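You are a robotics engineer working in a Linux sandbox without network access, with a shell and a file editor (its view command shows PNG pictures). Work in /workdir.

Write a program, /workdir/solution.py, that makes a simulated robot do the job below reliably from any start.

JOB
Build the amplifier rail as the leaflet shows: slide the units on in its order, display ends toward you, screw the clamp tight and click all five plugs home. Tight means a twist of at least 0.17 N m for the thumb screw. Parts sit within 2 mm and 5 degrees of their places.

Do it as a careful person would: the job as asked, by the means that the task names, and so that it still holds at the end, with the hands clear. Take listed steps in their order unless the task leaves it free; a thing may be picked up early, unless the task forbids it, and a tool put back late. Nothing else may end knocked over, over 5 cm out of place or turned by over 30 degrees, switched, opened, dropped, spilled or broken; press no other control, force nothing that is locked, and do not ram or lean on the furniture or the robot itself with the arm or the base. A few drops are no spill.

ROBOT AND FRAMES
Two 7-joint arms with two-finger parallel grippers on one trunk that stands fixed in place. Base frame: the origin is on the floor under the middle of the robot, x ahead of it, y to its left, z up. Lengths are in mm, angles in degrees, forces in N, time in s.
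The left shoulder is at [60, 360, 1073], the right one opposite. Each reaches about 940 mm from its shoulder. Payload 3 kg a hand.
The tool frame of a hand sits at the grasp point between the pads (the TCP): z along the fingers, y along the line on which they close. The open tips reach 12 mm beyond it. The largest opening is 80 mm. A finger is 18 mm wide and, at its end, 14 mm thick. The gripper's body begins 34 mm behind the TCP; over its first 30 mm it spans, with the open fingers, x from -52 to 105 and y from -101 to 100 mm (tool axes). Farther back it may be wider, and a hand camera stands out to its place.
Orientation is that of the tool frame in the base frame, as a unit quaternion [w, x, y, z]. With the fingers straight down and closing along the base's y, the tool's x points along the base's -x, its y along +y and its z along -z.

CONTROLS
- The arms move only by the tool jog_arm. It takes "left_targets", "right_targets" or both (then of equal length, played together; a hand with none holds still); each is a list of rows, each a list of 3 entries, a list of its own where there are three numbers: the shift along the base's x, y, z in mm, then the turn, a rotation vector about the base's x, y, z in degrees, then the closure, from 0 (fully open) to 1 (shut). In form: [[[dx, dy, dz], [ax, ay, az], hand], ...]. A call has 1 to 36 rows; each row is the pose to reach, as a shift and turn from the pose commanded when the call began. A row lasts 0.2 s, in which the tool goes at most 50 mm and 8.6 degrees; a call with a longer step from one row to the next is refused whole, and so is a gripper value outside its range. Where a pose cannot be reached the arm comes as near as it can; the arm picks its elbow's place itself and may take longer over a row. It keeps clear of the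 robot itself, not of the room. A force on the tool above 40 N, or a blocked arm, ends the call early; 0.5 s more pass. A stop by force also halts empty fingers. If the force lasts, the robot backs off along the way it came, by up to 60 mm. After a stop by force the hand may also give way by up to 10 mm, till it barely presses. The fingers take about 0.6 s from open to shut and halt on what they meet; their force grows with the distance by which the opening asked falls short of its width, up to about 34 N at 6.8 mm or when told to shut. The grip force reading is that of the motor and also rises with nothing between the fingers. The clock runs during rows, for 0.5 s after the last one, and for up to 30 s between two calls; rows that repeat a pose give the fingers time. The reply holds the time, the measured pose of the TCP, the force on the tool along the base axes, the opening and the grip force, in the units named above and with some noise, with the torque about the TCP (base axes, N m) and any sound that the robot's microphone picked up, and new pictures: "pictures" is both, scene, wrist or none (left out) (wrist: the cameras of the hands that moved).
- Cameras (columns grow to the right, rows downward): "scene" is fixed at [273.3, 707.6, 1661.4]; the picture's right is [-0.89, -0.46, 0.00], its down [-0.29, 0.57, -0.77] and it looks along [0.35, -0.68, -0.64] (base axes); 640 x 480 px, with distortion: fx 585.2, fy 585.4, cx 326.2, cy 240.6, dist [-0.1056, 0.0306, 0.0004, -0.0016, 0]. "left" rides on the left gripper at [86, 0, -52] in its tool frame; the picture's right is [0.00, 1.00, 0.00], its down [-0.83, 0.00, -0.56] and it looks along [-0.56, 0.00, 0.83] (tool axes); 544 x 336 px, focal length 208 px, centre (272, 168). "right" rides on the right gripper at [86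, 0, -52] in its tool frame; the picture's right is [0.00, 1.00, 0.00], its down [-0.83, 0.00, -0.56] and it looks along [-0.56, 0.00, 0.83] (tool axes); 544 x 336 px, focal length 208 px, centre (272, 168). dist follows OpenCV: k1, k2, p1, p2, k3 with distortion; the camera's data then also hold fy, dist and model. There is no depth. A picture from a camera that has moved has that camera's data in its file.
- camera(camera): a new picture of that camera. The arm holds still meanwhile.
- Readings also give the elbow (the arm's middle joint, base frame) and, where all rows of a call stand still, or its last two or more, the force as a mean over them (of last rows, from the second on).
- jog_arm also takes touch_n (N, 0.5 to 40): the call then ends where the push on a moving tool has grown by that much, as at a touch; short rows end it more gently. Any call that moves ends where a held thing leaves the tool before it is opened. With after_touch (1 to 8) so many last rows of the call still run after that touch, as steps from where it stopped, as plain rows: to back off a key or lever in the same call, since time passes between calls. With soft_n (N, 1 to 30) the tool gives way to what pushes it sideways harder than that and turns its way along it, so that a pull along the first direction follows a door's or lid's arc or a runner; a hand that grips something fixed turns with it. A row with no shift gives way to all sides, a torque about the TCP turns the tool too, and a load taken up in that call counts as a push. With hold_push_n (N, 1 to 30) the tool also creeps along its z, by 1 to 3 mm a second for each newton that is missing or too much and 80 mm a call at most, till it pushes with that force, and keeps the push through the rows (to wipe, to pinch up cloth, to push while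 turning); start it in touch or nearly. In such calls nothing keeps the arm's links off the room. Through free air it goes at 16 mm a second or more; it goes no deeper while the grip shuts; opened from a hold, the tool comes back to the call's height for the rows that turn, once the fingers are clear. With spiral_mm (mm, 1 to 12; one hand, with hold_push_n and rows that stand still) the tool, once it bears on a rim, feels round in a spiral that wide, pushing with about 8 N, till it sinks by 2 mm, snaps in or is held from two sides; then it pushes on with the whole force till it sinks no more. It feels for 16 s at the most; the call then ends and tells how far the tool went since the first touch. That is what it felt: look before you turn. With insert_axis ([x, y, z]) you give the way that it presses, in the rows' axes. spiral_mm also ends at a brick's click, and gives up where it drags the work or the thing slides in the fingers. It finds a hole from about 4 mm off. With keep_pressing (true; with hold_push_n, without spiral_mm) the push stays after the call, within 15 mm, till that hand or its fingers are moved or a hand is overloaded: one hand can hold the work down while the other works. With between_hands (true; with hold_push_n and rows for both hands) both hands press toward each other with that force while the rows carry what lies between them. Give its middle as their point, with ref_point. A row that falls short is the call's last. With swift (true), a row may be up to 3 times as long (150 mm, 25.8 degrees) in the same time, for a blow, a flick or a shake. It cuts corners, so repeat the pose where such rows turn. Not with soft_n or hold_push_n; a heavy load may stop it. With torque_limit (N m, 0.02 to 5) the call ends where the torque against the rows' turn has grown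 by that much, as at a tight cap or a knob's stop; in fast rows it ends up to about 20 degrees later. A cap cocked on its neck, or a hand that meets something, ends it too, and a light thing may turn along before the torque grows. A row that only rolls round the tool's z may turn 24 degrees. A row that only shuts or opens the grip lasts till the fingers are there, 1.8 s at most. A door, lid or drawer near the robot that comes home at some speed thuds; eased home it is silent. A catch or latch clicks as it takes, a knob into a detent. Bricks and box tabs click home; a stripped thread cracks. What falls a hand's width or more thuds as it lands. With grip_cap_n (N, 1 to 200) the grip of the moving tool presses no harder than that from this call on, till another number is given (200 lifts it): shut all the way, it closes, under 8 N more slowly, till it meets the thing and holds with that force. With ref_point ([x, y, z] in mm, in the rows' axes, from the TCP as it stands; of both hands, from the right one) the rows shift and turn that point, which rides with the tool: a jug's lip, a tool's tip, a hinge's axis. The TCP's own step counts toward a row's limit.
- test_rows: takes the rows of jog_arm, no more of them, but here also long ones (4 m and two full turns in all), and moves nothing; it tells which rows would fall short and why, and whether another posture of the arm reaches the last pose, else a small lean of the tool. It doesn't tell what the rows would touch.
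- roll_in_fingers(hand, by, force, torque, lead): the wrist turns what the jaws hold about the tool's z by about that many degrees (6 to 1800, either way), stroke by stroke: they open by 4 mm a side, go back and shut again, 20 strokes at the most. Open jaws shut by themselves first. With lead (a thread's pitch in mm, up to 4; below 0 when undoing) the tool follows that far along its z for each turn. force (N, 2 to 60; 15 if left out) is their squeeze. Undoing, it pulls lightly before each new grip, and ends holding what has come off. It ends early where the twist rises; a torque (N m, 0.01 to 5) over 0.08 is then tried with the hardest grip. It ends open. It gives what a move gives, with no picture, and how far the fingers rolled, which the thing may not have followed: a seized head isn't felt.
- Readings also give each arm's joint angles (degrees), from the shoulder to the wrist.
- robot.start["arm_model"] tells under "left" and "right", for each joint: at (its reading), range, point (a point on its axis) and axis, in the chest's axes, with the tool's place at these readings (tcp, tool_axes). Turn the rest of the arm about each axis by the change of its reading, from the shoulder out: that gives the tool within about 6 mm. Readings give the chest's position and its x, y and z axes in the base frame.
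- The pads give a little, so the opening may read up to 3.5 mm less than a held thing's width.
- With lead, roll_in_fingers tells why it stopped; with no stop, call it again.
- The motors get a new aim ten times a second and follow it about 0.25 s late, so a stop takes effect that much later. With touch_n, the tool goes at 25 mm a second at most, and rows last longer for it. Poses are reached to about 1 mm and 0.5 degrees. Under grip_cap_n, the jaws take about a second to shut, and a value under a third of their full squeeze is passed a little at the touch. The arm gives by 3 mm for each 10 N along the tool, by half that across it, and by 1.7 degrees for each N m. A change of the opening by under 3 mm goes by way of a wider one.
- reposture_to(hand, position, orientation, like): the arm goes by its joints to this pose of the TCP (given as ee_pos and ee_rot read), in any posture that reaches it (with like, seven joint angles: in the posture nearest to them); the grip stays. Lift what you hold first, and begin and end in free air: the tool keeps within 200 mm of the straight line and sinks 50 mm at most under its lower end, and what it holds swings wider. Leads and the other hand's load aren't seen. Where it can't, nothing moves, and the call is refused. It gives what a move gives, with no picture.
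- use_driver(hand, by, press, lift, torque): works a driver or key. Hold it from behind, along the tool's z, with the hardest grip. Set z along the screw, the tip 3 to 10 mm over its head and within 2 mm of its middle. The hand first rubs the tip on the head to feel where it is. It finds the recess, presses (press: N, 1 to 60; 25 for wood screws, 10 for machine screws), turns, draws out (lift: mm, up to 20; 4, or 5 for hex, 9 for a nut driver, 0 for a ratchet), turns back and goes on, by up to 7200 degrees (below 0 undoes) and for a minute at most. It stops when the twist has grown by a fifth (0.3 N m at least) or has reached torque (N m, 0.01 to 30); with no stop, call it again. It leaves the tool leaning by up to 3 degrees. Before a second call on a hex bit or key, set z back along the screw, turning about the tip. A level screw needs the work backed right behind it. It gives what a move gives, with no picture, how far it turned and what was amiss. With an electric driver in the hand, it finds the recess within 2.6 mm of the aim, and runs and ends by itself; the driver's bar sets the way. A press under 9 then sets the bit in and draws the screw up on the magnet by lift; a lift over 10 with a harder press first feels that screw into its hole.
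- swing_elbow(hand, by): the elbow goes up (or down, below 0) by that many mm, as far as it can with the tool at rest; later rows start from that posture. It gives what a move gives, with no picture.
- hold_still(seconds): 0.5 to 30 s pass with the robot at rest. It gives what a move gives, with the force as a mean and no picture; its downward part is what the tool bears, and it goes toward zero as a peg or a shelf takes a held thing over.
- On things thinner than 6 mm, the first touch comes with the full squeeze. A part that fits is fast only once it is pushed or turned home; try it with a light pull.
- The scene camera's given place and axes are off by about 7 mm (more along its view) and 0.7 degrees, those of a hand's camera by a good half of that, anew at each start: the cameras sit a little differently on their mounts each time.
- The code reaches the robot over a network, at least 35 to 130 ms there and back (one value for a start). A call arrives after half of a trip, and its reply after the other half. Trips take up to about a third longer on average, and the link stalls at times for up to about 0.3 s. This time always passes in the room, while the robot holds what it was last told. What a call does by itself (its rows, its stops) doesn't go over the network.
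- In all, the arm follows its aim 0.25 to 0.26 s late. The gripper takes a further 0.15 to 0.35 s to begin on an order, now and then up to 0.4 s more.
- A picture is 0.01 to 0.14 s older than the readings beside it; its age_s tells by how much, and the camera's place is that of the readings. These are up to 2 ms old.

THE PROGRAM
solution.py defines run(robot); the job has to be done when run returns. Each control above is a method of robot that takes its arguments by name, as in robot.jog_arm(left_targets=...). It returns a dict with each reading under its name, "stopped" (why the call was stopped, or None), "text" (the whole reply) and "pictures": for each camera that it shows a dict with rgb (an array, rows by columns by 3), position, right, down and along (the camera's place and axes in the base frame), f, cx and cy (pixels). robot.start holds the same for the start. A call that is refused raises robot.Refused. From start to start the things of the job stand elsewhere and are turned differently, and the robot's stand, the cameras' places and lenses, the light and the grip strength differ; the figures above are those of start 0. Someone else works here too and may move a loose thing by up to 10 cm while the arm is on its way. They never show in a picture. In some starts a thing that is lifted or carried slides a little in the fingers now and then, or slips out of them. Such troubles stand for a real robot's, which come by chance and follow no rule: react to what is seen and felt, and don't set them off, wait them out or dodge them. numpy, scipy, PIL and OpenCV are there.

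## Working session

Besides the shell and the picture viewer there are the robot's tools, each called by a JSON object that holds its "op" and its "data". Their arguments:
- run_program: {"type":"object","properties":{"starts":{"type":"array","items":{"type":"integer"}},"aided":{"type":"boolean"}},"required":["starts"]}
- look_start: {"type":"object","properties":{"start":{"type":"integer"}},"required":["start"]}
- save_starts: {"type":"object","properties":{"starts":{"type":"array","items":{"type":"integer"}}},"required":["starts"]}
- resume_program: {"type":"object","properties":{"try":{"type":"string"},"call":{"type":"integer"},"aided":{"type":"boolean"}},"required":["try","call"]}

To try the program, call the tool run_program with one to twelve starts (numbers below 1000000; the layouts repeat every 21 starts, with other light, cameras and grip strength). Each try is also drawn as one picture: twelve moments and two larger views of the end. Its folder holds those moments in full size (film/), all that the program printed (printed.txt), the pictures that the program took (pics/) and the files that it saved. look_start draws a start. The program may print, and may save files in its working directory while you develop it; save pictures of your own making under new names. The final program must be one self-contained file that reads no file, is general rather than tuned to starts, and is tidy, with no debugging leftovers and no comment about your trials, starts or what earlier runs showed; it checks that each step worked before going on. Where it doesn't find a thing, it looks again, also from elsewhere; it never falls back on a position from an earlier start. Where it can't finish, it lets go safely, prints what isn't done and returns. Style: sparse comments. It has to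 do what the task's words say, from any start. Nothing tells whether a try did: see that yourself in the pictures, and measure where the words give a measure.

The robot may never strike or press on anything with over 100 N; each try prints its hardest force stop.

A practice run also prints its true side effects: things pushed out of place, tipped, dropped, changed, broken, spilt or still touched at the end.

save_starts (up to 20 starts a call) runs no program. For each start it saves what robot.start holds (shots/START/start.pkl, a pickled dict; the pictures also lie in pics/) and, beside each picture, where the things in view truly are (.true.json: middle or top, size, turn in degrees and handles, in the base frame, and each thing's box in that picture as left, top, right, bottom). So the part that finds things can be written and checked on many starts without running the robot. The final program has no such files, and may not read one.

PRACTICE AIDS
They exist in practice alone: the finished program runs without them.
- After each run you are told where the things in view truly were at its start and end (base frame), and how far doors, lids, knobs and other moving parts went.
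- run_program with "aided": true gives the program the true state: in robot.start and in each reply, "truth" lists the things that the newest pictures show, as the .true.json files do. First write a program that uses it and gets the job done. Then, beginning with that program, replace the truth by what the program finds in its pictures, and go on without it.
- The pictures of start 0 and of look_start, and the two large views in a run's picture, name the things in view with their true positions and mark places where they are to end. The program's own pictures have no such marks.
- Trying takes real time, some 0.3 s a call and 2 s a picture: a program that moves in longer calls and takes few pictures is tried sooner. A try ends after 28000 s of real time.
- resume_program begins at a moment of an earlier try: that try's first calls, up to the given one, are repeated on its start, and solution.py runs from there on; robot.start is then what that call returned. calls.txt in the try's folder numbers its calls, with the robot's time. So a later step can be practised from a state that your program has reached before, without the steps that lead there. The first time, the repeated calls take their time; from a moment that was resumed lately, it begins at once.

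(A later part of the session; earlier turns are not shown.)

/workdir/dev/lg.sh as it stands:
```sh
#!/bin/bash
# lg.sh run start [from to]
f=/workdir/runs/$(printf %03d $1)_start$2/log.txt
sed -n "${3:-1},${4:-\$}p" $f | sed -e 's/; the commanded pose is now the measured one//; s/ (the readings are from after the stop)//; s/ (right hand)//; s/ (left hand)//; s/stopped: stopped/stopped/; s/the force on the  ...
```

```bash
cd /workdir; wc -l runs/027*/log.txt; grep -c ELBOW runs/027*/log.txt; grep -n "leant\|blocked" runs/027*/log.txt | cut -c1-260; grep -n '!!' runs/027_start48/log.txt | cut -c1-140
```

```text
   113 runs/027_start21/log.txt
  1323 runs/027_start23/log.txt
   217 runs/027_start28/log.txt
  1023 runs/027_start30/log.txt
   780 runs/027_start48/log.txt
   824 runs/027_start50/log.txt
  4280 total
runs/027_start21/log.txt:0
runs/027_start23/log.txt:0
runs/027_start28/log.txt:0
runs/027_start30/log.txt:0
runs/027_start48/log.txt:0
runs/027_start50/log.txt:0
runs/027_start23/log.txt:280:   624      > r [273.7  -9.3  98.3] load [253.  -12.7  87.7] F [-0.3 -0.8  0. ] w 35.0 elbow 382.8 | the right forearm leant on something, up to 43 N stopped in row 4 (right hand): the arm was blocked; the commanded pose is now the
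runs/027_start23/log.txt:281:   624      !! stopped in row 4 (right hand): the arm was blocked; the commanded pose is now the measured one
runs/027_start23/log.txt:282:   624    !! stopped in row 4 (right hand): the arm was blocked; the commanded pose is now the measured one
runs/027_start23/log.txt:283:   624  recover stopped in row 4 (right hand): the arm was blocked; the commanded pose is now the measured one
202:   504        !! the screw is not where it was
203:   504      !! the screw is not where it was
204:   504    !! the screw is not where it was
314:   841    !! the white plug lies the other way round
348:   898      !! stopped in row 3 (right hand): the force on the tool changed by as much as was asked; the commanded pose now lies on the 
349:   898    !! stopped in row 3 (right hand): the force on the tool changed by as much as was asked; the commanded pose now lies on the ro
359:   922      !! the white plug is not where it was
360:   922    !! the white plug is not where it was
429:  1051    !! the white plug in the yellow amplifier is not in its place
484:  1160    !! stopped in row 5 (right hand): the force on the tool changed by as much as was asked; the commanded pose now lies on the ro
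620:  1403    !! the green plug in the gateway is not in its place
646:  1446    !! stopped in row 3 (right hand): the force on the tool changed by as much as was asked; the commanded pose now lies on the ro
677:  1501    !! the green plug in the gateway is not in its place
703:  1546    !! stopped in row 5 (right hand): the force on the tool changed by as much as was asked; the commanded pose now lies on the ro
750:  1665    !! stopped in row 5 (right hand): the force on the tool changed by as much as was asked; the commanded pose now lies on the ro
```

View /workdir/runs/027_start48/film.png

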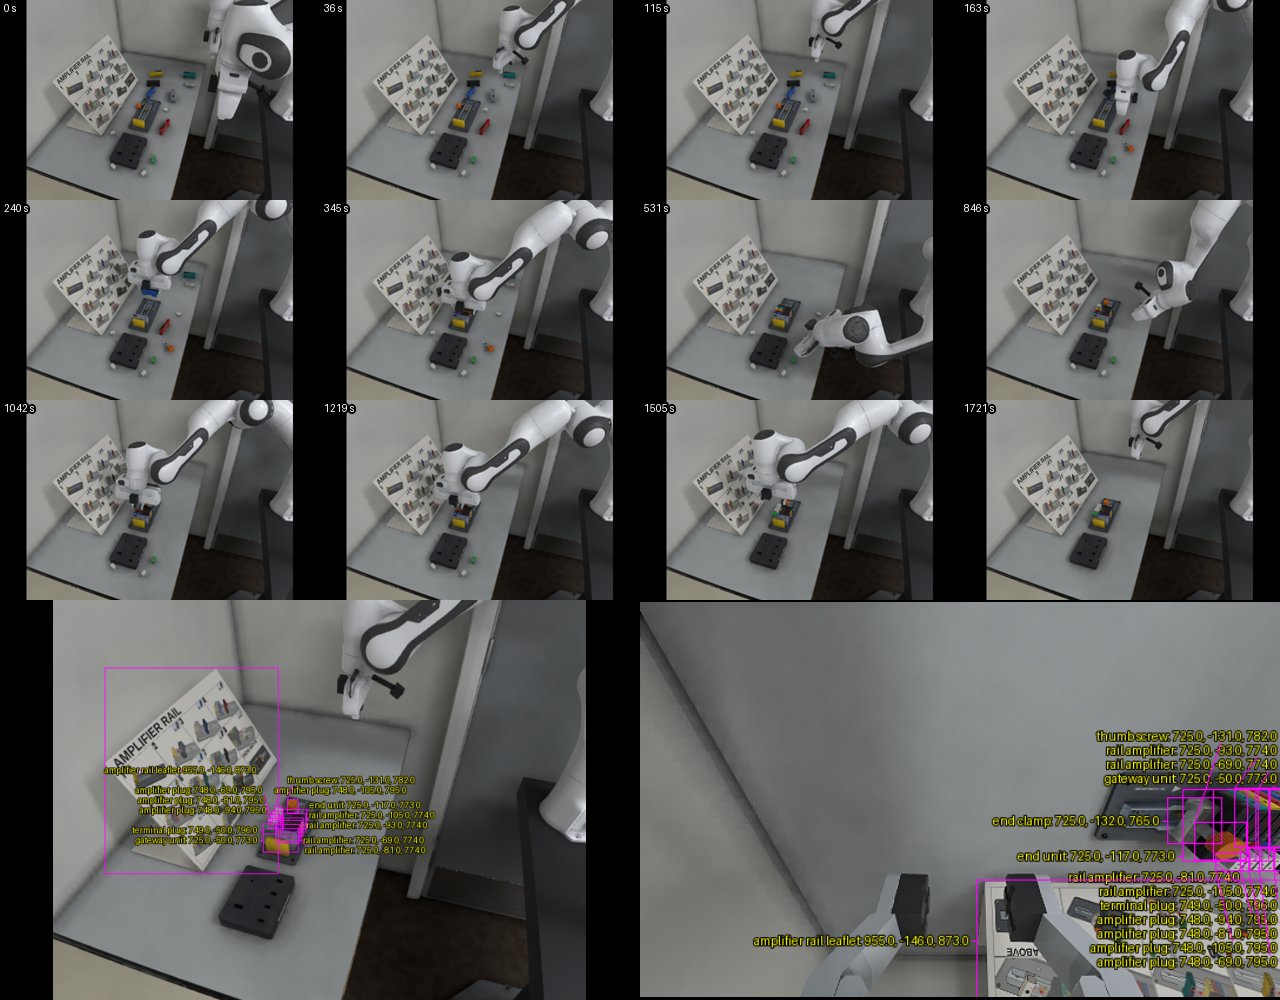

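```bash
cd /workdir; W=170 dev/lg.sh 27 48 1 22; grep -n "end unit" runs/027_start48/log.txt | cut -c1-160; W=170 dev/lg.sh 27 48 405 490
```

```text
 0 survey 0
 25 tuck 35
 27 = None elbow [269. -417.2 537.1] 0s
 81 take_stock [view, view, view] [[514.06 1091.03]
 [-631.68 277.58]]
 81 = None 
 rail@[76.4 0. 23.1] yaw-90 tilt0 q0.71/0.77
 leaflet@[108.1 217.7 123.7] yaw-87 tilt30 q0.00/0.30
 board@[-139.9 -9.8 13.] yaw90 tilt0 q0.72/0.75
 gateway@[226. -96.6 18.1] yaw18 tilt0 q0.48/0.60
 blue amplifier@[220.1 20.5 18.8] yaw-10 tilt0 q0.84/0.58
 red amplifier@[14.5 -114. 18.8] yaw166 tilt0 q0.86/0.61
 yellow amplifier@[386.3 45.7 18.8] yaw-62 tilt0 q0.86/0.58
 teal amplifier@[430.7 -144.5 18.8] yaw100 tilt0 q0.87/0.59
 end unit@[296.2 33.2 18.] yaw-70 tilt0 q0.65/0.51
 clamp@[352.9 -163. 10.] yaw-85 tilt0 q0.77/0.51
 screw@[124.6 34.8 14.8] yaw58 tilt79 q0.64/0.65
 green plug@[-155.3 -118.8 12.] yaw179 tilt0 q0.78/0.62
 white plug@[131.5 -81.6 5.] yaw168 tilt90 q0.67/0.65
 white plug@[-218. -100.4 12.] yaw160 tilt0 q0.60/0.66
 white plug@[-225.6 18.5 12.] yaw-114 tilt0 q0.61/0.71
 white plug@[-81.3 90.9 12.] yaw132 tilt0 q0.63/0.58 missing [] mounts [-3.45 2.45 6.15 0.23 0.06 0.05] [-0.98 -0.27 1.07 0.41 -0.26 0.03] 36s
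15:           end unit@[296.2  33.2  18. ] yaw-70 tilt0 q0.65/0.51
156:   404  slide_on end unit on the rail
157:   404    hover right end unit@[295.7  32.5  18. ] yaw-70 tilt0 q0.65/0.51 grip[ 5.  0. 27.] z[ 0.  0. -1.] w72 3
159:   408      seen end unit@[295.7  32.7  18. ] yaw-70 tilt0 q0.69/0.46
160:   408      = [end unit@[295.7  32.7  18. ] yaw-70 tilt0 q0.69/0.46, view]  1s
161:   408    grasp right end unit@[295.7  32.7  18. ] yaw-70 tilt0 q0.65/0.51 grip[ 5.  0. 27.] z[ 0.  0. -1.] w72
165:   424      = view end unit@[145.1   0.2  45.3] yaw-89 tilt0 q0.65/0.68 grip[ 8.1 -0.8 27. ] z[-0. -0. -1.] w72 w 71.8 0s
168:   424    set_on end unit on the rail 0
170:   431    slide end unit on the rail
175:   445    seen_in end unit on the rail [view]
176:   445      = end unit@[77.7  0.1 32.4] yaw-90 tilt1 q0.60/0.67  0s
 1020 pic 72
 1020 seen white plug@[-137.5 -11.5 38.] yaw-120 tilt0 q0.42/0.74
 1020 = [white plug@[-137.5 -11.5 38.] yaw-120 tilt0 q0.42/0.74, view] 0s
 1020 grasp right white plug@[-137.5 -11.5 38.] yaw-120 tilt0 q0.00/0.00 grip[-5. 0. 24.7] z[-0.17 0. -0.98] w18
 1029 = None w 17.4 F [0.2 0.9 -0.9] 0s
 1035 pic 73
 1035 = view white plug@[54.9 23.1 76.2] yaw-90 tilt0 q0.00/0.55 grip[-5.5 -1.2 24.2] z[-0.18 -0. -0.98] w18 w 17.4 0s
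 1035 = None [725.44 -38.07 739.99] -89.65 0s
 1035 over_hole white plug in the yellow amplifier 0
 1037 pic 74
 1037 = view white plug@[55.4 23. 67.9] yaw-90 tilt0 q0.00/0.54 grip[-5.5 -1.2 24.2] z[-0.18 -0. -0.98] w18 w 17.4 0s
 1037 = None [725.44 -38.03 739.99] -89.59 0s
 1039 = None load [54.8 22.8 53.1] 0s
 1042 > r [50. 22.4 72.7] load [55.5 23.5 48.5] F [0.4 -1.6 -0.3] w 17.4 elbow 300.4 | stopped in row 11: touch
 1047 > r [50. 23. 66.9] load [55.5 24.2 42.7] F [-4.8 -1.4 13.1] w 17.4 elbow 296.2 | heard: snap
 1051 pic 75
 1051 = None [725.09 -38.17 739.99] -89.58 0s
 1051 seen_in white plug in the yellow amplifier [view]
 1051 = white plug@[54.3 23.5 57.2] yaw-89 tilt1 q0.20/0.37 0s
 1051 !! the white plug in the yellow amplifier is not in its place
 1051 recover the white plug in the yellow amplifier is not in its place
 1051 views_of [748.97 -92.32 797.17]
 1054 pic 76
 1059 pic 77
 1067 pic 78
 1067 = [view, view, view] 1s
 1067 take_stock [view, view, view] [[598.97 898.97]
 [-242.32 57.68]]
 1067 = None 
 rail@[76.4 -0. 23.1] yaw-90 tilt0 q0.71/0.77
 leaflet@[109.2 216.8 123.7] yaw-87 tilt30 q0.00/0.30
 board@[-139.9 -9.4 13.] yaw90 tilt0 q0.72/0.75
 green plug@[-155.8 -118.4 12.] yaw179 tilt0 q0.78/0.62
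 white plug@[-218.5 -99.6 12.] yaw160 tilt0 q0.60/0.66
 white plug@[-225.5 19.3 12.] yaw-114 tilt0 q0.61/0.71 missing ['white plug'] mounts [-3.45 2.45 6.15 0.23 0.06 0.05] [-0.98 -0.27 1.07 0.41 -0.26 0.03] 6s
 1067 seen_in white plug in the yellow amplifier [view, view, view]
 1067 = white plug@[54.7 23.4 54.3] yaw-89 tilt1 q0.52/0.62 0s
 1076 pic 79
 1077 tuck 35
 1078 = None elbow [282.5 -405.3 524.] 0s
 1078 tuck 35
 1080 = None elbow [238.1 -415. 527.9] 0s
 1082 pic 80
 1088 pic 81
 1091 pic 82
 1094 pic 83
 1098 pic 84
 1102 pic 85
 1110 pic 86
 1114 pic 87
 1119 pic 88
 1124 pic 89
 1128 pic 90
 1131 pic 91
 1131 take_stock [view, view, view] [[512.71 1094.51]
 [-632.77 279.58]]
 1131 = None 
 rail@[76.4 -0. 23.1] yaw-90 tilt0 q0.71/0.77
 leaflet@[109.2 216.8 123.7] yaw-87 tilt30 q0.00/0.30
 board@[-139.9 -9.4 13.] yaw90 tilt0 q0.72/0.75
 green plug@[-155.8 -118.4 12.] yaw179 tilt0 q0.78/0.62
 white plug@[-218.5 -99.6 12.] yaw160 tilt0 q0.60/0.66
 white plug@[-225.5 19.3 12.] yaw-114 tilt0 q0.61/0.71
 white plug@[54.7 23.4 54.3] yaw-89 tilt1 q0.52/0.62 missing [] mounts [-3.45 2.45 6.15 0.23 0.06 0.05] [-0.98 -0.27 1.07 0.41 -0.26 0.03] 1s
 1131 plug_in white plug in the yellow amplifier
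 1131 hover right white plug@[54.7 23.4 54.3] yaw-89 tilt1 q0.52/0.62 grip[-5. 0. 23.3] z[0. 0. -1.] w18 0.5
 1141 pic 92
 1141 seen white plug@[54.9 23.5 54.4] yaw-89 tilt1 q0.27/0.69
 1141 = [white plug@[54.9 23.5 54.4] yaw-89 tilt1 q0.27/0.69, view] 1s
 1141 grasp right white plug@[54.9 23.5 54.4] yaw-89 tilt1 q0.52/0.62 grip[-5. 0. 23.3] z[0. 0. -1.] w18
 1150 = None w 17.6 F [0.5 0.9 -0.5] 0s
 1153 resists
 1158 = False 0s
 1160 > r [51.1 23.4 68.5] load [56. 23.4 45.3] F [0.6 0.4 1.8] w 17.6 elbow 181.2 | stopped in row 5: touch
 1160 !! stopped in row 5: touch
 1160 recover stopped in row 5: touch
 1161 > r [51.2 22.5 69.3] load [56.1 22.4 46.1] F [0. 1.3 -0.7] w 17.6 elbow 183.2 | stopped in row 4: touch
 1165 views_of [748.7 -94.51 797.86]
 1169 pic 93
 1174 pic 94
 1182 pic 95
```

```bash
cd /workdir; W=170 dev/lg.sh 27 48 590 780
```

```text
 1354 seen_in white plug in the blue amplifier [view]
 1354 = white plug@[30.4 23.6 54.2] yaw-89 tilt1 q0.32/0.71 0s
 1354 plug_in green plug in the gateway
 1354 hover right green plug@[-156.3 -118.6 12.] yaw179 tilt0 q0.78/0.62 grip[-5. 0. 23.3] z[0. 0. -1.] w24 3
 1363 pic 109
 1363 seen green plug@[-155.5 -118.5 12.] yaw175 tilt0 q0.82/0.56
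 1363 = [green plug@[-155.5 -118.5 12.] yaw175 tilt0 q0.82/0.56, view] 1s
 1363 grasp right green plug@[-155.5 -118.5 12.] yaw175 tilt0 q0.78/0.62 grip[-5. 0. 23.3] z[0. 0. -1.] w24
 1371 = None w 23.6 F [0.4 -0.7 -0.1] 0s
 1378 pic 110
 1378 = view green plug@[10.9 25.7 77.9] yaw-90 tilt2 q0.78/0.55 grip[-3.6 -1. 22.8] z[0.04 0. -1.] w24 w 23.6 0s
 1378 = None [725.21 -39.1 739.99] -89.67 0s
 1378 over_hole green plug in the gateway 0
 1382 pic 111
 1382 = view green plug@[13. 23.2 68.2] yaw-90 tilt2 q0.78/0.56 grip[-3.6 -1.1 22.9] z[0. -0. -1.] w24 w 23.6 0s
 1382 = None [725.15 -38.78 739.99] -89.69 0s
 1385 = None load [12.5 23.5 52.5] 0s
 1388 > r [9.2 22.6 71.2] load [12.9 23.8 48.3] F [-0.8 1.1 1.4] w 23.6 elbow 167.2 | stopped in row 10: touch
 1392 resists
 1397 > r [9.5 21.9 66.5] load [13.2 23.1 43.6] F [0.8 0.6 -7.4] w 23.6 elbow 169.2 | heard: snap
 1398 = True 0s
 1403 pic 112
 1403 = None [725.11 -39.05 739.99] -89.72 0s
 1403 seen_in green plug in the gateway [view]
 1403 = green plug@[12.2 23.3 60.2] yaw-90 tilt1 q0.45/0.35 0s
 1403 !! the green plug in the gateway is not in its place
 1403 recover the green plug in the gateway is not in its place
 1403 views_of [748.48 -51.18 800.15]
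 1407 pic 113
 1412 pic 114
 1420 pic 115
 1420 = [view, view, view] 2s
 1420 take_stock [view, view, view] [[598.48 898.48]
 [-201.18 98.82]]
 1420 = None 
 rail@[76.4 0. 23.1] yaw-90 tilt0 q0.71/0.77
 leaflet@[107.8 217. 123.7] yaw-87 tilt30 q0.00/0.30
 board@[-140.7 -9.7 13.] yaw90 tilt0 q0.72/0.75
 green plug@[13.2 23.2 63.2] yaw-88 tilt180 q0.66/0.40 missing [] mounts [-3.45 2.45 6.15 0.23 0.06 0.05] [-0.98 -0.27 1.07 0.41 -0.26 0.03] 3s
 1420 seen_in green plug in the gateway [view, view, view]
 1420 = green plug@[13. 23. 54.9] yaw-88 tilt1 q0.70/0.56 0s
 1420 plug_in green plug in the gateway
 1420 hover right green plug@[13. 23. 54.9] yaw-88 tilt1 q0.70/0.56 grip[-5. 0. 23.3] z[0. 0. -1.] w24 0.5
 1429 pic 116
 1429 seen green plug@[13.3 23.5 54.7] yaw-89 tilt0 q0.55/0.66
 1429 = [green plug@[13.3 23.5 54.7] yaw-89 tilt0 q0.55/0.66, view] 1s
 1429 grasp right green plug@[13.3 23.5 54.7] yaw-89 tilt0 q0.70/0.56 grip[-5. 0. 23.3] z[0. 0. -1.] w24
 1438 = None w 23.8 F [2.1 -0.8 0.5] 0s
 1440 resists
 1445 = False 0s
 1446 > r [7.5 21.9 66.5] load [12.2 22.3 43.] F [0.6 0.3 0.1] w 23.8 elbow 169.2 | stopped in row 3: touch
 1446 !! stopped in row 3: touch
 1446 recover stopped in row 3: touch
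 1448 > r [7.4 22. 66.5] load [12.1 22.4 43.] F [0.7 0.1 -0.4] w 23.8 elbow 169.2 | stopped in row 3: touch
 1452 views_of [747.61 -52.14 794.94]
 1455 pic 117
 1460 pic 118
 1465 pic 119
 1465 = [view, view, view] 1s
 1465 take_stock [view, view, view] [[597.61 897.61]
 [-202.14 97.86]]
 1465 = None 
 rail@[76.4 0. 23.1] yaw-90 tilt0 q0.71/0.77
 leaflet@[107.8 217. 123.7] yaw-87 tilt30 q0.00/0.30
 board@[-140.7 -9.7 13.] yaw90 tilt0 q0.72/0.75
 green plug@[12.7 23.3 63.2] yaw-88 tilt180 q0.68/0.42 missing [] mounts [-3.45 2.45 6.15 0.23 0.06 0.05] [-0.98 -0.27 1.07 0.41 -0.26 0.03] 6s
 1465 seen_in green plug in the gateway [view, view, view]
 1465 = green plug@[12.7 23.2 54.5] yaw-89 tilt1 q0.69/0.51 0s
 1465 plug_in green plug in the gateway
 1465 hover right green plug@[12.7 23.2 54.5] yaw-89 tilt1 q0.69/0.51 grip[-5. 0. 23.3] z[0. 0. -1.] w24 0.5
 1479 pic 120
 1479 seen green plug@[12.7 23.6 54.4] yaw-89 tilt1 q0.58/0.71
 1479 = [green plug@[12.7 23.6 54.4] yaw-89 tilt1 q0.58/0.71, view] 1s
 1479 grasp right green plug@[12.7 23.6 54.4] yaw-89 tilt1 q0.69/0.51 grip[-5. 0. 23.3] z[0. 0. -1.] w24
 1488 = None w 23.5 F [0.7 0. 2.4] 0s
 1491 resists
 1496 = True 0s
 1501 pic 121
 1501 = None [725.04 -38.8 739.99] -89.72 0s
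 1501 seen_in green plug in the gateway [view]
 1501 = green plug@[11.9 23.7 58.6] yaw-89 tilt1 q0.45/0.33 0s
 1501 !! the green plug in the gateway is not in its place
 1501 recover the green plug in the gateway is not in its place
 1501 views_of [748.84 -50.58 798.56]
 1505 pic 122
 1510 pic 123
 1518 pic 124
 1518 = [view, view, view] 2s
 1518 take_stock [view, view, view] [[598.84 898.84]
 [-200.58 99.42]]
 1518 = None 
 rail@[76.4 -0. 23.1] yaw-90 tilt0 q0.71/0.77
 leaflet@[108. 217.1 123.7] yaw-87 tilt30 q0.00/0.30
 board@[-140.5 -9.7 13.] yaw90 tilt0 q0.72/0.75
 green plug@[12.7 24.1 63.2] yaw-89 tilt180 q0.70/0.40 missing [] mounts [-3.45 2.45 6.15 0.23 0.06 0.05] [-0.98 -0.27 1.07 0.41 -0.26 0.03] 3s
 1518 seen_in green plug in the gateway [view, view, view]
 1518 = green plug@[12.6 23.7 54.4] yaw-89 tilt1 q0.74/0.60 0s
 1518 plug_in green plug in the gateway
 1518 hover right green plug@[12.6 23.7 54.4] yaw-89 tilt1 q0.74/0.60 grip[-5. 0. 23.3] z[0. 0. -1.] w24 0.5
 1527 pic 125
 1527 seen green plug@[12.7 24.3 54.3] yaw-89 tilt2 q0.57/0.68
 1527 = [green plug@[12.7 24.3 54.3] yaw-89 tilt2 q0.57/0.68, view] 1s
 1527 grasp right green plug@[12.7 24.3 54.3] yaw-89 tilt2 q0.74/0.60 grip[-5. 0. 23.3] z[0. 0. -1.] w24
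 1536 = None w 23.3 F [-0.3 0.2 -0.6] 0s
 1538 resists
 1544 = False 0s
 1546 > r [7.2 22.6 66.6] load [13.1 22.2 43.4] F [0.3 0.7 -1.5] w 23.3 elbow 177.0 | stopped in row 5: touch
 1546 !! stopped in row 5: touch
 1546 recover stopped in row 5: touch
 1547 > r [7.1 22.8 67.1] load [13. 22.3 43.9] F [0.5 -0.7 0.8] w 23.3 elbow 177.0 | stopped in row 4: touch
 1552 views_of [747.63 -51.66 795.31]
 1555 pic 126
 1560 pic 127
 1565 pic 128
 1565 = [view, view, view] 1s
 1565 take_stock [view, view, view] [[597.63 897.63]
 [-201.66 98.34]]
 1565 = None 
 rail@[76.4 -0. 23.1] yaw-90 tilt0 q0.71/0.77
 leaflet@[108. 217.1 123.7] yaw-87 tilt30 q0.00/0.30
 board@[-140.5 -9.7 13.] yaw90 tilt0 q0.72/0.75
 green plug@[13.1 23.2 63.2] yaw-90 tilt180 q0.70/0.39 missing [] mounts [-3.45 2.45 6.15 0.23 0.06 0.05] [-0.98 -0.27 1.07 0.41 -0.26 0.03] 6s
 1565 seen_in green plug in the gateway [view, view, view]
 1565 = green plug@[12.9 22.8 55.7] yaw-89 tilt0 q0.75/0.59 0s
 1580 pic 129
 1584 pic 130
 1590 pic 131
 1594 pic 132
 1597 pic 133
 1601 pic 134
 1605 pic 135
 1613 pic 136
 1618 pic 137
 1622 pic 138
 1628 pic 139
 1632 pic 140
 1636 pic 141
 1636 take_stock [view, view, view] [[513.47 1092.94]
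 [-632.85 278.02]]
 1636 = None 
 rail@[76.4 -0. 23.1] yaw-90 tilt0 q0.71/0.77
 leaflet@[108. 217.1 123.7] yaw-87 tilt30 q0.00/0.30
 board@[-140.5 -9.7 13.] yaw90 tilt0 q0.72/0.75
 green plug@[12.9 22.8 55.7] yaw-89 tilt0 q0.75/0.59 missing [] mounts [-3.45 2.45 6.15 0.23 0.06 0.05] [-0.98 -0.27 1.07 0.41 -0.26 0.03] 0s
 1636 plug_in green plug in the gateway
 1636 hover right green plug@[12.9 22.8 55.7] yaw-89 tilt0 q0.75/0.59 grip[-5. 0. 23.3] z[0. 0. -1.] w24 0.5
 1646 pic 142
 1646 seen green plug@[13. 23.4 55.6] yaw-90 tilt1 q0.57/0.73
 1646 = [green plug@[13. 23.4 55.6] yaw-90 tilt1 q0.57/0.73, view] 1s
 1646 grasp right green plug@[13. 23.4 55.6] yaw-90 tilt1 q0.75/0.59 grip[-5. 0. 23.3] z[0. 0. -1.] w24
 1655 = None w 23.2 F [0.8 -1.1 0.] 0s
 1658 resists
 1664 = False 0s
 1665 > r [8. 23.5 67.8] load [12.4 23.6 43.9] F [-0.4 0.1 0.] w 23.2 elbow 179.6 | stopped in row 5: touch
 1665 !! stopped in row 5: touch
 1665 recover stopped in row 5: touch
 1666 > r [8. 23.3 67.8] load [12.5 23.5 43.9] F [-0.4 0.7 0.1] w 23.2 elbow 179.6 | stopped in row 3: touch
 1670 views_of [748.5 -50.89 795.88]
 1673 pic 143
 1678 pic 144
 1686 pic 145
 1686 = [view, view, view] 1s
 1686 take_stock [view, view, view] [[598.5 898.5]
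 [-200.89 99.11]]
 1686 = None 
 rail@[76.4 -0. 23.1] yaw-90 tilt0 q0.71/0.77
 leaflet@[108. 217.1 123.7] yaw-87 tilt30 q0.00/0.30
 board@[-140.5 -9.7 13.] yaw90 tilt0 q0.72/0.75
 green plug@[11.5 24.3 63.2] yaw-89 tilt180 q0.70/0.42 missing [] mounts [-3.45 2.45 6.15 0.23 0.06 0.05] [-0.98 -0.27 1.07 0.41 -0.26 0.03] 3s
 1686 seen_in green plug in the gateway [view, view, view]
 1686 = green plug@[11.7 23.5 55.2] yaw-89 tilt2 q0.73/0.55 0s
 1686 plug_in green plug in the gateway
 1686 hover right green plug@[11.7 23.5 55.2] yaw-89 tilt2 q0.73/0.55 grip[-5. 0. 23.3] z[0. 0. -1.] w24 0.5
 1694 pic 146
 1694 seen green plug@[12.1 24.3 55.] yaw-89 tilt2 q0.63/0.71
 1694 = [green plug@[12.1 24.3 55.] yaw-89 tilt2 q0.63/0.71, view] 0s
 1694 grasp right green plug@[12.1 24.3 55.] yaw-89 tilt2 q0.73/0.55 grip[-5. 0. 23.3] z[0. 0. -1.] w24
 1703 = None w 23.6 F [-3.8 -1.5 0.5] 0s
 1706 resists
 1712 = True 0s
 1716 pic 147
 1716 = None [725.38 -38.95 739.99] -89.73 0s
 1716 seen_in green plug in the gateway [view]
 1716 = green plug@[11.9 22.7 54.9] yaw-90 tilt1 q0.42/0.42 0s
```

```bash
cd /workdir; ls -la runs/027_start21; W=170 dev/lg.sh 27 21 | tail -50; dmesg 2>/dev/null | tail -5
```

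```text
total 4372
drwxr-xr-x  4 agent agent    4096 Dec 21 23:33 .
drwxr-xr-x 54 agent agent    4096 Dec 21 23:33 ..
drwxr-xr-x  2 agent agent    4096 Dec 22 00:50 .link
-rw-r--r--  1 agent agent    7444 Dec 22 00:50 log.txt
drwxr-xr-x  2 agent agent    4096 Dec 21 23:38 pics
-rw-r--r--  1 agent agent     484 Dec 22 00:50 printed.txt
-rw-r--r--  1 agent agent 4354725 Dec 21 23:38 shots.pk
-rw-r--r--  1 agent agent   89574 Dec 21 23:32 solution.py
 150 slide_on gateway on the rail
 150 plan_shift green plug@[-29.9 83.3 12.] yaw-25 tilt0 q0.73/0.47 3
 150 = [left, grip[0. -0. 19.] z[0.26 0. -0.97] w24, pose[-60. -150. -0.]] 361s
 150 hover left green plug@[-29.9 83.3 12.] yaw-25 tilt0 q0.73/0.47 grip[0. -0. 19.] z[0.26 0. -0.97] w24 3
 150 !! no free way for the arm
 150 !! no free way for the arm
 150 recover no free way for the arm
 150 recover no free way for the arm
 150 slide_on gateway on the rail
 150 plan_shift green plug@[-29.9 83.3 12.] yaw-25 tilt0 q0.73/0.47 3
 150 = [left, grip[0. -0. 19.] z[0.26 0. -0.97] w24, pose[-60. -150. -0.]] 491s
 150 hover left green plug@[-29.9 83.3 12.] yaw-25 tilt0 q0.73/0.47 grip[0. -0. 19.] z[0.26 0. -0.97] w24 3
 150 !! no free way for the arm
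 150 !! no free way for the arm
 150 recover no free way for the arm
 150 slide_on gateway on the rail
 150 plan_shift green plug@[-29.9 83.3 12.] yaw-25 tilt0 q0.73/0.47 3
 150 = [left, grip[0. -0. 19.] z[0.26 0. -0.97] w24, pose[-60. -150. -0.]] 446s
 150 hover left green plug@[-29.9 83.3 12.] yaw-25 tilt0 q0.73/0.47 grip[0. -0. 19.] z[0.26 0. -0.97] w24 3
 150 !! no free way for the arm
 150 !! no free way for the arm
 150 recover no free way for the arm
 150 slide_on gateway on the rail
 150 plan_shift green plug@[-29.9 83.3 12.] yaw-25 tilt0 q0.73/0.47 3
 150 = [left, grip[0. -0. 19.] z[0.26 0. -0.97] w24, pose[-60. -150. -0.]] 439s
 150 hover left green plug@[-29.9 83.3 12.] yaw-25 tilt0 q0.73/0.47 grip[0. -0. 19.] z[0.26 0. -0.97] w24 3
 150 !! no free way for the arm
 150 !! no free way for the arm
 150 recover no free way for the arm
 150 recover no free way for the arm
 150 slide_on gateway on the rail
 150 plan_shift green plug@[-29.9 83.3 12.] yaw-25 tilt0 q0.73/0.47 3
 150 = [left, grip[0. -0. 19.] z[0.26 0. -0.97] w24, pose[-60. -150. -0.]] 412s
 150 hover left green plug@[-29.9 83.3 12.] yaw-25 tilt0 q0.73/0.47 grip[0. -0. 19.] z[0.26 0. -0.97] w24 3
 150 !! no free way for the arm
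 150 !! no free way for the arm
 150 recover no free way for the arm
 150 slide_on gateway on the rail
 150 plan_shift green plug@[-29.9 83.3 12.] yaw-25 tilt0 q0.73/0.47 3
 150 = [left, grip[0. -0. 19.] z[0.26 0. -0.97] w24, pose[-60. -150. -0.]] 554s
 150 hover left green plug@[-29.9 83.3 12.] yaw-25 tilt0 q0.73/0.47 grip[0. -0. 19.] z[0.26 0. -0.97] w24 3
 150 !! no free way for the arm
 150 !! no free way for the arm
 150 recover no free way for the arm
 150 slide_on gateway on the rail
 150 plan_shift green plug@[-29.9 83.3 12.] yaw-25 tilt0 q0.73/0.47 3
 150 = [left, grip[0. -0. 19.] z[0.26 0. -0.97] w24, pose[-60. -150. -0.]] 327s
 150 hover left green plug@[-29.9 83.3 12.] yaw-25 tilt0 q0.73/0.47 grip[0. -0. 19.] z[0.26 0. -0.97] w24 3
 150 !! no free way for the arm
 150 !! no free way for the arm
```

```bash
cd /workdir; W=200 dev/lg.sh 27 28 | cut -c1-200 | head -150
```

```text
 0 survey 0
 26 tuck 35
 28 = None elbow [271.4 -413.5 537.3] 0s
 83 take_stock [view, view, view] [[514.34 1090.]
 [-630.15 278.27]]
 83 = None 
 rail@[76.4 -0. 23.1] yaw-90 tilt0 q0.65/0.63
 leaflet@[131.5 208.9 123.6] yaw-92 tilt30 q0.00/0.39
 board@[-107.4 9.5 13.] yaw74 tilt0 q0.60/0.56
 gateway@[249.3 60.3 18.1] yaw124 tilt0 q0.50/0.46
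 blue amplifier@[108.6 -165.1 18.8] yaw-51 tilt0 q0.91/0.51
 red amplifier@[483.1 94.3 18.8] yaw131 tilt0 q0.95/0.54
 yellow amplifier@[312.1 -5.4 18.8] yaw-168 tilt0 q0.80/0.54
 teal amplifier@[334.3 -143.4 18.8] yaw69 tilt0 q0.78/0.46
 end unit@[164.8 -66.7 18.] yaw-5 tilt0 q0.73/0.43
 clamp@[154.8 76.3 10.] yaw-130 tilt0 q0.83/0.55
 screw@[-105.7 -145.2 8.8] yaw-166 tilt79 q0.61/0.52
 green plug@[-68.2 -141.8 12.] yaw-15 tilt90 q0.81/0.47
 white plug@[-63.2 -89.1 5.] yaw142 tilt90 q0.66/0.53
 white plug@[33.1 -69.9 12.] yaw-157 tilt0 q0.63/0.44
 white plug@[44.1 -31. 18.] yaw115 tilt0 q0.57/0.45
 white plug@[30.8 71.8 12.] yaw-166 tilt0 q0.54/0.46 missing [] mounts [3.63 -2.34 -2.18 -0.73 0.24 -0.01] [-0.17 1.48 4.69 -0.13 0.22 -0.12] 79s
 83 slide_on gateway on the rail
 83 plan_shift white plug@[44.1 -31. 18.] yaw115 tilt0 q0.57/0.45 3
 83 = [right, grip[0. 4. 26.] z[-0. -0.26 -0.97] w10, pose[240. -150. -0.]] 1s
 83 hover right white plug@[44.1 -31. 18.] yaw115 tilt0 q0.57/0.45 grip[0. 4. 26.] z[-0. -0.26 -0.97] w10 3
 121 pic 16
 121 seen white plug@[43.6 -31.2 18.] yaw110 tilt0 q0.33/0.49
 121 = [white plug@[43.6 -31.2 18.] yaw110 tilt0 q0.33/0.49, view] 1s
 121 grasp right white plug@[43.6 -31.2 18.] yaw110 tilt0 q0.57/0.45 grip[0. 4. 26.] z[-0. -0.26 -0.97] w10
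 131 = None w 9.4 F [0.5 0.4 0.3] 0s
 132 put_down right pose[240. -150. -0.]
 138 pic 17
 138 = view white plug@[239.9 -150.3 25.2] yaw140 tilt0 q0.57/0.50 grip[-0.8 3.4 26.9] z[0. -0.26 -0.97] w10 w 9.4 0s
 142 > r [243.4 -151.9 26.8] load [240.2 -150.3 -0.] F [-0.6 0.6 0.3] w 9.4 elbow 336.8 | stopped in row 9: touch
 146 plan_shift end unit@[164.8 -66.7 18.] yaw-5 tilt0 q0.73/0.43 3
 146 = [right, grip[0. 0. 24.] z[0. -0. -1.] w12, pose[420. -60. 0.]] 0s
 146 hover right end unit@[164.8 -66.7 18.] yaw-5 tilt0 q0.73/0.43 grip[0. 0. 24.] z[0. -0. -1.] w12 3
 154 pic 18
 154 seen end unit@[165.7 -66.7 18.] yaw-6 tilt0 q0.72/0.50
 154 = [end unit@[165.7 -66.7 18.] yaw-6 tilt0 q0.72/0.50, view] 1s
 154 !! the end unit lies the other way round
 154 recover the end unit lies the other way round
 154 slide_on gateway on the rail
 154 plan_shift end unit@[165.7 -66.7 18.] yaw-6 tilt180 q0.73/0.43 3
 154 = [right, grip[0. -0. 6.4] z[-0. -0.64 0.77] w12, pose[411. -44.4 36.]] 1s
 154 hover right end unit@[165.7 -66.7 18.] yaw-6 tilt180 q0.73/0.43 grip[0. -0. 6.4] z[-0. -0.64 0.77] w12 3
 156 tuck 35
 158 = None elbow [128. -485. 518.4] 0s
 165 pic 19
 165 seen end unit@[165. -66.5 18.] yaw-6 tilt180 q0.57/0.58
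 165 = [end unit@[165. -66.5 18.] yaw-6 tilt180 q0.57/0.58, view] 1s
 165 grasp right end unit@[165. -66.5 18.] yaw-6 tilt180 q0.73/0.43 grip[0. -0. 6.4] z[-0. -0.64 0.77] w12
 174 = None w 11.6 F [-0.6 0.6 1.3] 0s
 175 put_down right pose[411. -44.4 36.]
 178 > r [233.2 -61.6 104.7] load [231.8 -59.6 109.8] F [0. 0.2 0.5] w 0.0 elbow 259.4 | stopped in row 7: the held thing left the tool
 178 !! stopped in row 7: the held thing left the tool
 178 !! stopped in row 7: the held thing left the tool
 178 recover stopped in row 7: the held thing left the tool
 181 views_of [658.48 -273.56 833.71]
 185 pic 20
 190 pic 21
 198 pic 22
 198 = [view, view, view] 2s
 198 take_stock [view, view, view] [[514.34 808.48]
 [-423.56 -123.56]]
 198 = None 
 rail@[76.4 -0. 23.1] yaw-90 tilt0 q0.65/0.63
 leaflet@[131.5 208.9 123.6] yaw-92 tilt30 q0.00/0.39
 board@[-107.4 9.5 13.] yaw74 tilt0 q0.60/0.56
 gateway@[249.3 60.3 18.1] yaw124 tilt0 q0.50/0.46
 blue amplifier@[108.6 -165.1 18.8] yaw-51 tilt0 q0.91/0.51
 red amplifier@[483.1 94.3 18.8] yaw131 tilt0 q0.95/0.54
 yellow amplifier@[312.1 -5.4 18.8] yaw-168 tilt0 q0.80/0.54
 teal amplifier@[334.3 -143.4 18.8] yaw69 tilt0 q0.78/0.46
 clamp@[154.8 76.3 10.] yaw-130 tilt0 q0.83/0.55
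 screw@[-105.7 -145.2 8.8] yaw-166 tilt79 q0.61/0.52
 green plug@[-68.2 -141.8 12.] yaw-15 tilt90 q0.81/0.47
 white plug@[-63.2 -89.1 5.] yaw142 tilt90 q0.66/0.53
 white plug@[33.1 -69.9 12.] yaw-157 tilt0 q0.63/0.44
 white plug@[30.8 71.8 12.] yaw-166 tilt0 q0.54/0.46
 white plug@[240.2 -150.3 12.] yaw140 tilt0 q0.00/0.00
 end unit@[145.8 -96.7 18.] yaw87 tilt180 q0.74/0.50 missing [] mounts [3.63 -2.34 -2.18 -0.73 0.24 -0.01] [-0.17 1.48 4.69 -0.13 0.22 -0.12] 7s
 198 slide_on gateway on the rail
 198 plan_shift end unit@[145.8 -96.7 18.] yaw87 tilt180 q0.74/0.50 3
 198 = [right, grip[0. 10.7 8.] z[0. -0.71 0.71] w12, pose[429. -75.6 36.]] 1s
 198 hover right end unit@[145.8 -96.7 18.] yaw87 tilt180 q0.74/0.50 grip[0. 10.7 8.] z[0. -0.71 0.71] w12 3
 216 pic 23
 216 seen end unit@[145.8 -95.5 18.] yaw87 tilt180 q0.72/0.70
 216 = [end unit@[145.8 -95.5 18.] yaw87 tilt180 q0.72/0.70, view] 1s
 216 grasp right end unit@[145.8 -95.5 18.] yaw87 tilt180 q0.74/0.50 grip[0. 10.7 8.] z[0. -0.71 0.71] w12
 223 = None w 11.7 F [-0.2 1.1 2.8] 0s
 225 put_down right pose[429. -75.6 36.]
 228 > r [391.1 -72.6 113.3] load [394.5 -81.1 103.6] F [0.4 -1.1 -2.] w 0.3 elbow 298.8 | stopped in row 16: the held thing left the tool
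 228 !! stopped in row 16: the held thing left the tool
 228 !! stopped in row 16: the held thing left the tool
 228 recover stopped in row 16: the held thing left the tool
 232 views_of [658.93 -422.92 840.33]
 236 pic 24
 241 pic 25
 249 pic 26
 249 = [view, view, view] 2s
 249 take_stock [view, view, view] [[514.34 808.93]
 [-572.92 -272.92]]
 249 = None 
 rail@[76.4 -0. 23.1] yaw-90 tilt0 q0.65/0.63
 leaflet@[131.5 208.9 123.6] yaw-92 tilt30 q0.00/0.39
 board@[-107.4 9.5 13.] yaw74 tilt0 q0.60/0.56
 gateway@[249.3 60.3 18.1] yaw124 tilt0 q0.50/0.46
 blue amplifier@[108.6 -165.1 18.8] yaw-51 tilt0 q0.91/0.51
 red amplifier@[483.1 94.3 18.8] yaw131 tilt0 q0.95/0.54
 yellow amplifier@[312.1 -5.4 18.8] yaw-168 tilt0 q0.80/0.54
 teal amplifier@[334.3 -143.4 18.8] yaw69 tilt0 q0.78/0.46
 clamp@[154.8 76.3 10.] yaw-130 tilt0 q0.83/0.55
 screw@[-105.7 -145.2 8.8] yaw-166 tilt79 q0.61/0.52
 green plug@[-68.2 -141.8 12.] yaw-15 tilt90 q0.81/0.47
 white plug@[-63.2 -89.1 5.] yaw142 tilt90 q0.66/0.53
 white plug@[33.1 -69.9 12.] yaw-157 tilt0 q0.63/0.44
 white plug@[30.8 71.8 12.] yaw-166 tilt0 q0.54/0.46
 white plug@[240.2 -150.3 12.] yaw140 tilt0 q0.00/0.00
 end unit@[276.1 -33.1 6.] yaw74 tilt90 q0.63/0.53 missing [] mounts [3.63 -2.34 -2.18 -0.73 0.24 -0.01] [-0.17 1.48 4.69 -0.13 0.22 -0.12] 10s
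 249 slide_on gateway on the rail
 249 plan_shift white plug@[30.8 71.8 12.] yaw-166 tilt0 q0.54/0.46 3
 249 = [right, grip[3. 0. 19.] z[-0. -0. -1.] w18, pose[-195. -150. -0.]] 0s
 249 hover right white plug@[30.8 71.8 12.] yaw-166 tilt0 q0.54/0.46 grip[3. 0. 19.] z[-0. -0. -1.] w18 3
 267 pic 27
 267 seen white plug@[30.1 72.4 12.] yaw-167 tilt0 q0.48/0.51
 267 = [white plug@[30.1 72.4 12.] yaw-167 tilt0 q0.48/0.51, view] 1s
 267 grasp right white plug@[30.1 72.4 12.] yaw-167 tilt0 q0.54/0.46 grip[3. 0. 19.] z[-0. -0. -1.] w18
 276 = None w 17.1 F [0.2 0.7 0.3] 0s
 278 put_down right pose[-195. -150. -0.]
 284 pic 28
 284 = view white plug@[-197.7 -149.4 25.9] yaw-80 tilt2 q0.54/0.62 grip[3. 0.8 19.8] z[0.03 -0. -1.] w18 w 17.1 0s
 290 > r [-192.8 -148.7 19.4] load [-195.5 -150. -0.4] F [0. 0.3 1.] w 17.1 elbow 69.9 | stopped in row 9: touch
 294 plan_shift white plug@[-63.2 -89.1 5.] yaw142 tilt90 q0.66/0.53 3
 294 = [right, grip[-10.2 0. 19.8] z[0.97 -0. -0.26] w18, pose[19.1 -161.3 5.]] 2s
 294 hover right white plug@[-63.2 -89.1 5.] yaw142 tilt90 q0.66/0.53 grip[-10.2 0. 19.8] z[0.97 -0. -0.26] w18 3
 300 pic 29
 300 seen white plug@[-63.6 -88.7 5.] yaw136 tilt90 q0.80/0.66
 300 = [white plug@[-63.6 -88.7 5.] yaw136 tilt90 q0.80/0.66, view] 1s
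 300 grasp right white plug@[-63.6 -88.7 5.] yaw136 tilt90 q0.66/0.53 grip[-10.2 0. 19.8] z[0.97 -0. -0.26] w18
 310 = None w 17.2 F [-0.6 0.1 0.3] 0s
 311 put_down right pose[19.1 -161.3 5.]
 318 pic 30
 318 = view white plug@[14.1 -149.8 17.2] yaw21 tilt88 q0.66/0.57 grip[-10.8 -0.9 19.6] z[0.95 -0. -0.3] w18 w 17.2 0s
 324 > r [13.1 -141.7 14.8] load [19. -160.4 4.] F [-0.4 0. -0.6] w 17.2 elbow 98.9 | stopped in row 9: touch
 327 plan_shift gateway@[249.3 60.3 18.1] yaw124 tilt0 q0.50/0.46 3
 327 = [right, grip[0. -0. 21.] z[-0. -0.26 -0.97] w24, pose[435. 15. -0.]] 0s
 327 hover right gateway@[249.3 60.3 18.1] yaw124 tilt0 q0.50/0.46 grip[0. -0. 21.] z[-0. -0.26 -0.97] w24 3
 333 pic 31
```

```bash
cd /workdir; W=200 dev/lg.sh 27 28 150 217 | cut -c1-200 | grep -v "^ [a-z]* *[a-z]*@" ; W=200 dev/lg.sh 27 21 1 40
```

```text
 327 plan_shift gateway@[249.3 60.3 18.1] yaw124 tilt0 q0.50/0.46 3
 327 = [right, grip[0. -0. 21.] z[-0. -0.26 -0.97] w24, pose[435. 15. -0.]] 0s
 327 hover right gateway@[249.3 60.3 18.1] yaw124 tilt0 q0.50/0.46 grip[0. -0. 21.] z[-0. -0.26 -0.97] w24 3
 333 pic 31
 333 seen gateway@[249.5 60.2 18.1] yaw123 tilt0 q0.37/0.48
 333 = [gateway@[249.5 60.2 18.1] yaw123 tilt0 q0.37/0.48, view] 1s
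 333 grasp right gateway@[249.5 60.2 18.1] yaw123 tilt0 q0.50/0.46 grip[0. -0. 21.] z[-0. -0.26 -0.97] w24
 343 = None w 23.6 F [-0.6 0. -0.1] 0s
 344 put_down right pose[435. 15. -0.]
 350 pic 32
 350 = view gateway@[434.2 14.4 32.1] yaw120 tilt1 q0.50/0.45 grip[-0.6 -0.1 21.4] z[-0. -0.27 -0.96] w24 w 23.6 0s
 356 > r [435.5 15.1 21.3] load [434.9 14.9 -0.1] F [-0.4 -0.2 0.4] w 23.6 elbow 300.0 | stopped in row 8: touch
 359 hover right gateway@[434.9 14.9 18.1] yaw120 tilt0 q0.00/0.00 grip[0. 0. 27.] z[0. 0. -1.] w72 3
 366 pic 33
 366 seen gateway@[434.8 15.4 18.1] yaw120 tilt0 q0.47/0.42
 366 = [gateway@[434.8 15.4 18.1] yaw120 tilt0 q0.47/0.42, view] 1s
 366 grasp right gateway@[434.8 15.4 18.1] yaw120 tilt0 q0.00/0.00 grip[0. 0. 27.] z[0. 0. -1.] w72
 376 = None w 71.9 F [-0.1 0.8 -0.1] 0s
 385 pic 34
 385 !! the gateway does not sit right in the fingers
 385 !! the gateway does not sit right in the fingers
 385 recover the gateway does not sit right in the fingers
 389 put_away right
 395 > r [434.9 13.9 42.1] load [434.7 14.1 15.] F [0.8 -0.5 0.] w 71.2 elbow 275.4 | stopped in row 10: touch
 395 !! stopped in row 10: touch
 395 !! stopped in row 10: touch
 395 recover stopped in row 10: touch
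 398 put_away right
 403 > r [435.4 14.7 42.2] load [435.1 15. 15.1] F [-0.8 -0.1 0.6] w 71.2 elbow 282.1 | stopped in row 3: touch
 403 !! stopped in row 3: touch
 403 !! stopped in row 3: touch
 403 recover stopped in row 3: touch
 406 put_away right
 412 > r [435.9 15. 42.] load [435.5 15.2 14.9] F [0.5 0. 0.9] w 71.2 elbow 284.7 | stopped in row 2: touch
 412 !! stopped in row 2: touch
 412 !! stopped in row 2: touch
 412 recover stopped in row 2: touch
 415 put_away right
 420 > r [435. 14.3 42.1] load [434.7 14.6 15.] F [-0.4 -0.2 0.4] w 71.2 elbow 289.8 | stopped in row 2: touch
 420 !! stopped in row 2: touch
 420 !! stopped in row 2: touch
 420 recover stopped in row 2: touch
 424 put_away right
 428 > r [435.4 15.1 42.5] load [435.4 15.4 15.4] F [-0.3 0.3 0.1] w 71.2 elbow 292.0 | stopped in row 10: touch
 428 !! stopped in row 10: touch
 428 !! stopped in row 10: touch
 428 recover stopped in row 10: touch
 431 put_away right
 436 > r [435.4 15. 41.9] load [435.1 15.2 14.8] F [-0.4 -0.5 0.3] w 71.2 elbow 294.1 | stopped in row 2: touch
 436 !! stopped in row 2: touch
 436 !! stopped in row 2: touch
 436 recover stopped in row 2: touch
 440 put_away right
 444 > r [435.8 14.6 42.5] load [435.8 14.9 15.4] F [0.5 -0.9 -0.4] w 71.2 elbow 295.5 | stopped in row 10: touch
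 444 !! stopped in row 10: touch
 444 !! stopped in row 10: touch
 444 recover stopped in row 10: touch
 447 put_away right
 452 > r [435.2 14.7 42.1] load [434.9 14.9 15.] F [-0.1 -0.8 0.6] w 71.2 elbow 302.8 | stopped in row 2: touch
 452 !! stopped in row 2: touch
 452 !! stopped in row 2: touch
 454 recover 
 457 put_away right
 461 > r [435.7 14.9 42.6] load [435.7 15.4 15.5] F [0.7 0.2 -0.3] w 71.2 elbow 303.0 | stopped in row 10: touch
 461 !! stopped in row 10: touch
 461 !! stopped in row 10: touch
 0 survey 0
 24 tuck 35
 26 = None elbow [281.3 -411.5 537.2] 0s
 78 take_stock [view, view, view] [[514.07 1090.56]
 [-631.77 277.18]]
 78 = None 
 rail@[76.4 -0. 23.2] yaw-90 tilt0 q0.74/0.80
 leaflet@[73.7 207.6 123.6] yaw-90 tilt30 q0.00/0.46
 board@[-140.1 -9.4 13.] yaw90 tilt0 q0.71/0.67
 gateway@[475.7 -26.7 18.1] yaw56 tilt0 q0.48/0.55
 blue amplifier@[410.3 -150.7 18.8] yaw37 tilt0 q0.91/0.63
 red amplifier@[157. 75.9 18.8] yaw39 tilt0 q0.85/0.67
 yellow amplifier@[259.4 -47.6 18.8] yaw-104 tilt0 q0.82/0.69
 teal amplifier@[344.1 -59.2 18.8] yaw-169 tilt0 q0.89/0.66
 end unit@[353.9 183.2 18.] yaw-26 tilt0 q0.76/0.67
 clamp@[289.6 32.6 10.] yaw144 tilt0 q0.86/0.64
 screw@[-159.5 -130.4 8.8] yaw98 tilt79 q0.64/0.62
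 green plug@[-29.9 83.3 12.] yaw-25 tilt0 q0.73/0.47
 white plug@[13. -99.2 5.] yaw23 tilt90 q0.71/0.64
 white plug@[-41.5 46. 12.] yaw133 tilt0 q0.67/0.56
 white plug@[-148.2 77.5 12.] yaw-132 tilt0 q0.50/0.61
 white plug@[-216.5 84.7 12.] yaw-119 tilt0 q0.46/0.60 missing [] mounts [-4.11 1.81 7.98 0.3 -0.22 -0.49] [-1.55 3.73 -3.57 -0.6 0.06 -0.28] 45s
 78 slide_on gateway on the rail
 78 plan_shift red amplifier@[157. 75.9 18.8] yaw39 tilt0 q0.85/0.67 3
 78 = [right, grip[0. 0. 24.] z[0.5 -0. -0.87] w72, pose[150. -150. 0.]] 1s
 78 hover right red amplifier@[157. 75.9 18.8] yaw39 tilt0 q0.85/0.67 grip[0. 0. 24.] z[0.5 -0. -0.87] w72 3
 116 pic 16
 116 seen red amplifier@[156.7 76.1 18.8] yaw39 tilt0 q0.90/0.78
 116 = [red amplifier@[156.7 76.1 18.8] yaw39 tilt0 q0.90/0.78, view] 1s
 116 grasp right red amplifier@[156.7 76.1 18.8] yaw39 tilt0 q0.85/0.67 grip[0. 0. 24.] z[0.5 -0. -0.87] w72
 126 = None w 71.6 F [-0.2 -0.6 -0.8] 0s
 127 put_down right pose[150. -150. 0.]
 128 tuck 35
 129 = None elbow [248. -387.4 489.3] 0s
 135 pic 17
 135 = view red amplifier@[149.4 -150.3 32.9] yaw40 tilt3 q0.85/0.70 grip[0.4 0.5 23.4] z[0.46 0. -0.89] w72 w 71.6 0s
 140 > r [149.1 -148.9 23.8] load [149.7 -148.8 0.4] F [0.6 0.4 0.4] w 71.6 elbow 266.1 | stopped in row 8: touch
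 143 plan_shift green plug@[-29.9 83.3 12.] yaw-25 tilt0 q0.73/0.47 3
 143 = [left, grip[0. -0. 19.] z[0.26 0. -0.97] w24, pose[-60. -150. -0.]] 0s
```

```bash
cd /workdir; cat dev/pv.py; for s in 48 50 23 30; do grep -n -B1 "= view end unit" runs/027_start$s/log.txt | grep pic; done
```

```text
"""pv.py run start idx... [-z zoom] : pictures of a run with what the program believed"""
from dv import *
def things(s): return [Thing(n,SHAPES[n],Pose(p,R)) for k in ('fittings','mounted','loose','load') for n,p,R in s[k]]
def render(s,over=True,z=1,box=None,gain=1.3,T=None):
    v=mkv(s,s['mount']); T=things(s) if T is None else T; x0,y0,x1,y1=box or (0,0,544,336)
    im=(255*(v.rgb[y0:y1,x0:x1,::-1]/255)**(1/gain)).astype(np.uint8); im=cv2.resize(im,None,fx=z,fy=z,interpolation=cv2.INTER_CUBIC)
    for t in T if over else ():
        for p in edge_points(t,v,T)[1]: cv2.circle(im,tuple(np.round(((p-[x0,y0]+.5)*z-.5)*16).astype(int)),7,(255,0,255),-1,cv2.LINE_AA,4)
    return cv2.rotate(im,cv2.ROTATE_180)
if __name__=='__main__':
    import argparse; a=argparse.ArgumentParser(); a.add_argument('n',type=int,nargs='+'); a.add_argument('-z',type=float,default=1); a.add_argument('-b',type=int,nargs=4); a.add_argument('-c',type=int,default=2); a.add_argument('-r',action='store_true'); a=a.parse_args()
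    S=shots(*a.n[:2]); ims=[]
    for i in a.n[2:]:
        im=render(S[i],not a.r,a.z,a.b).copy(); cv2.putText(im,str(i),(3,16),0,0.6,(0,255,255),1); ims.append(im)
    mont(ims,a.c)
164-   424      pic 36
365-   724        pic 59
375-   756      pic 61
47-   167        pic 19
307-   680        pic 44
328-   734        pic 46
346-   782      pic 48
32-   139        pic 17
365-   814      pic 68
372-   821        pic 69
```

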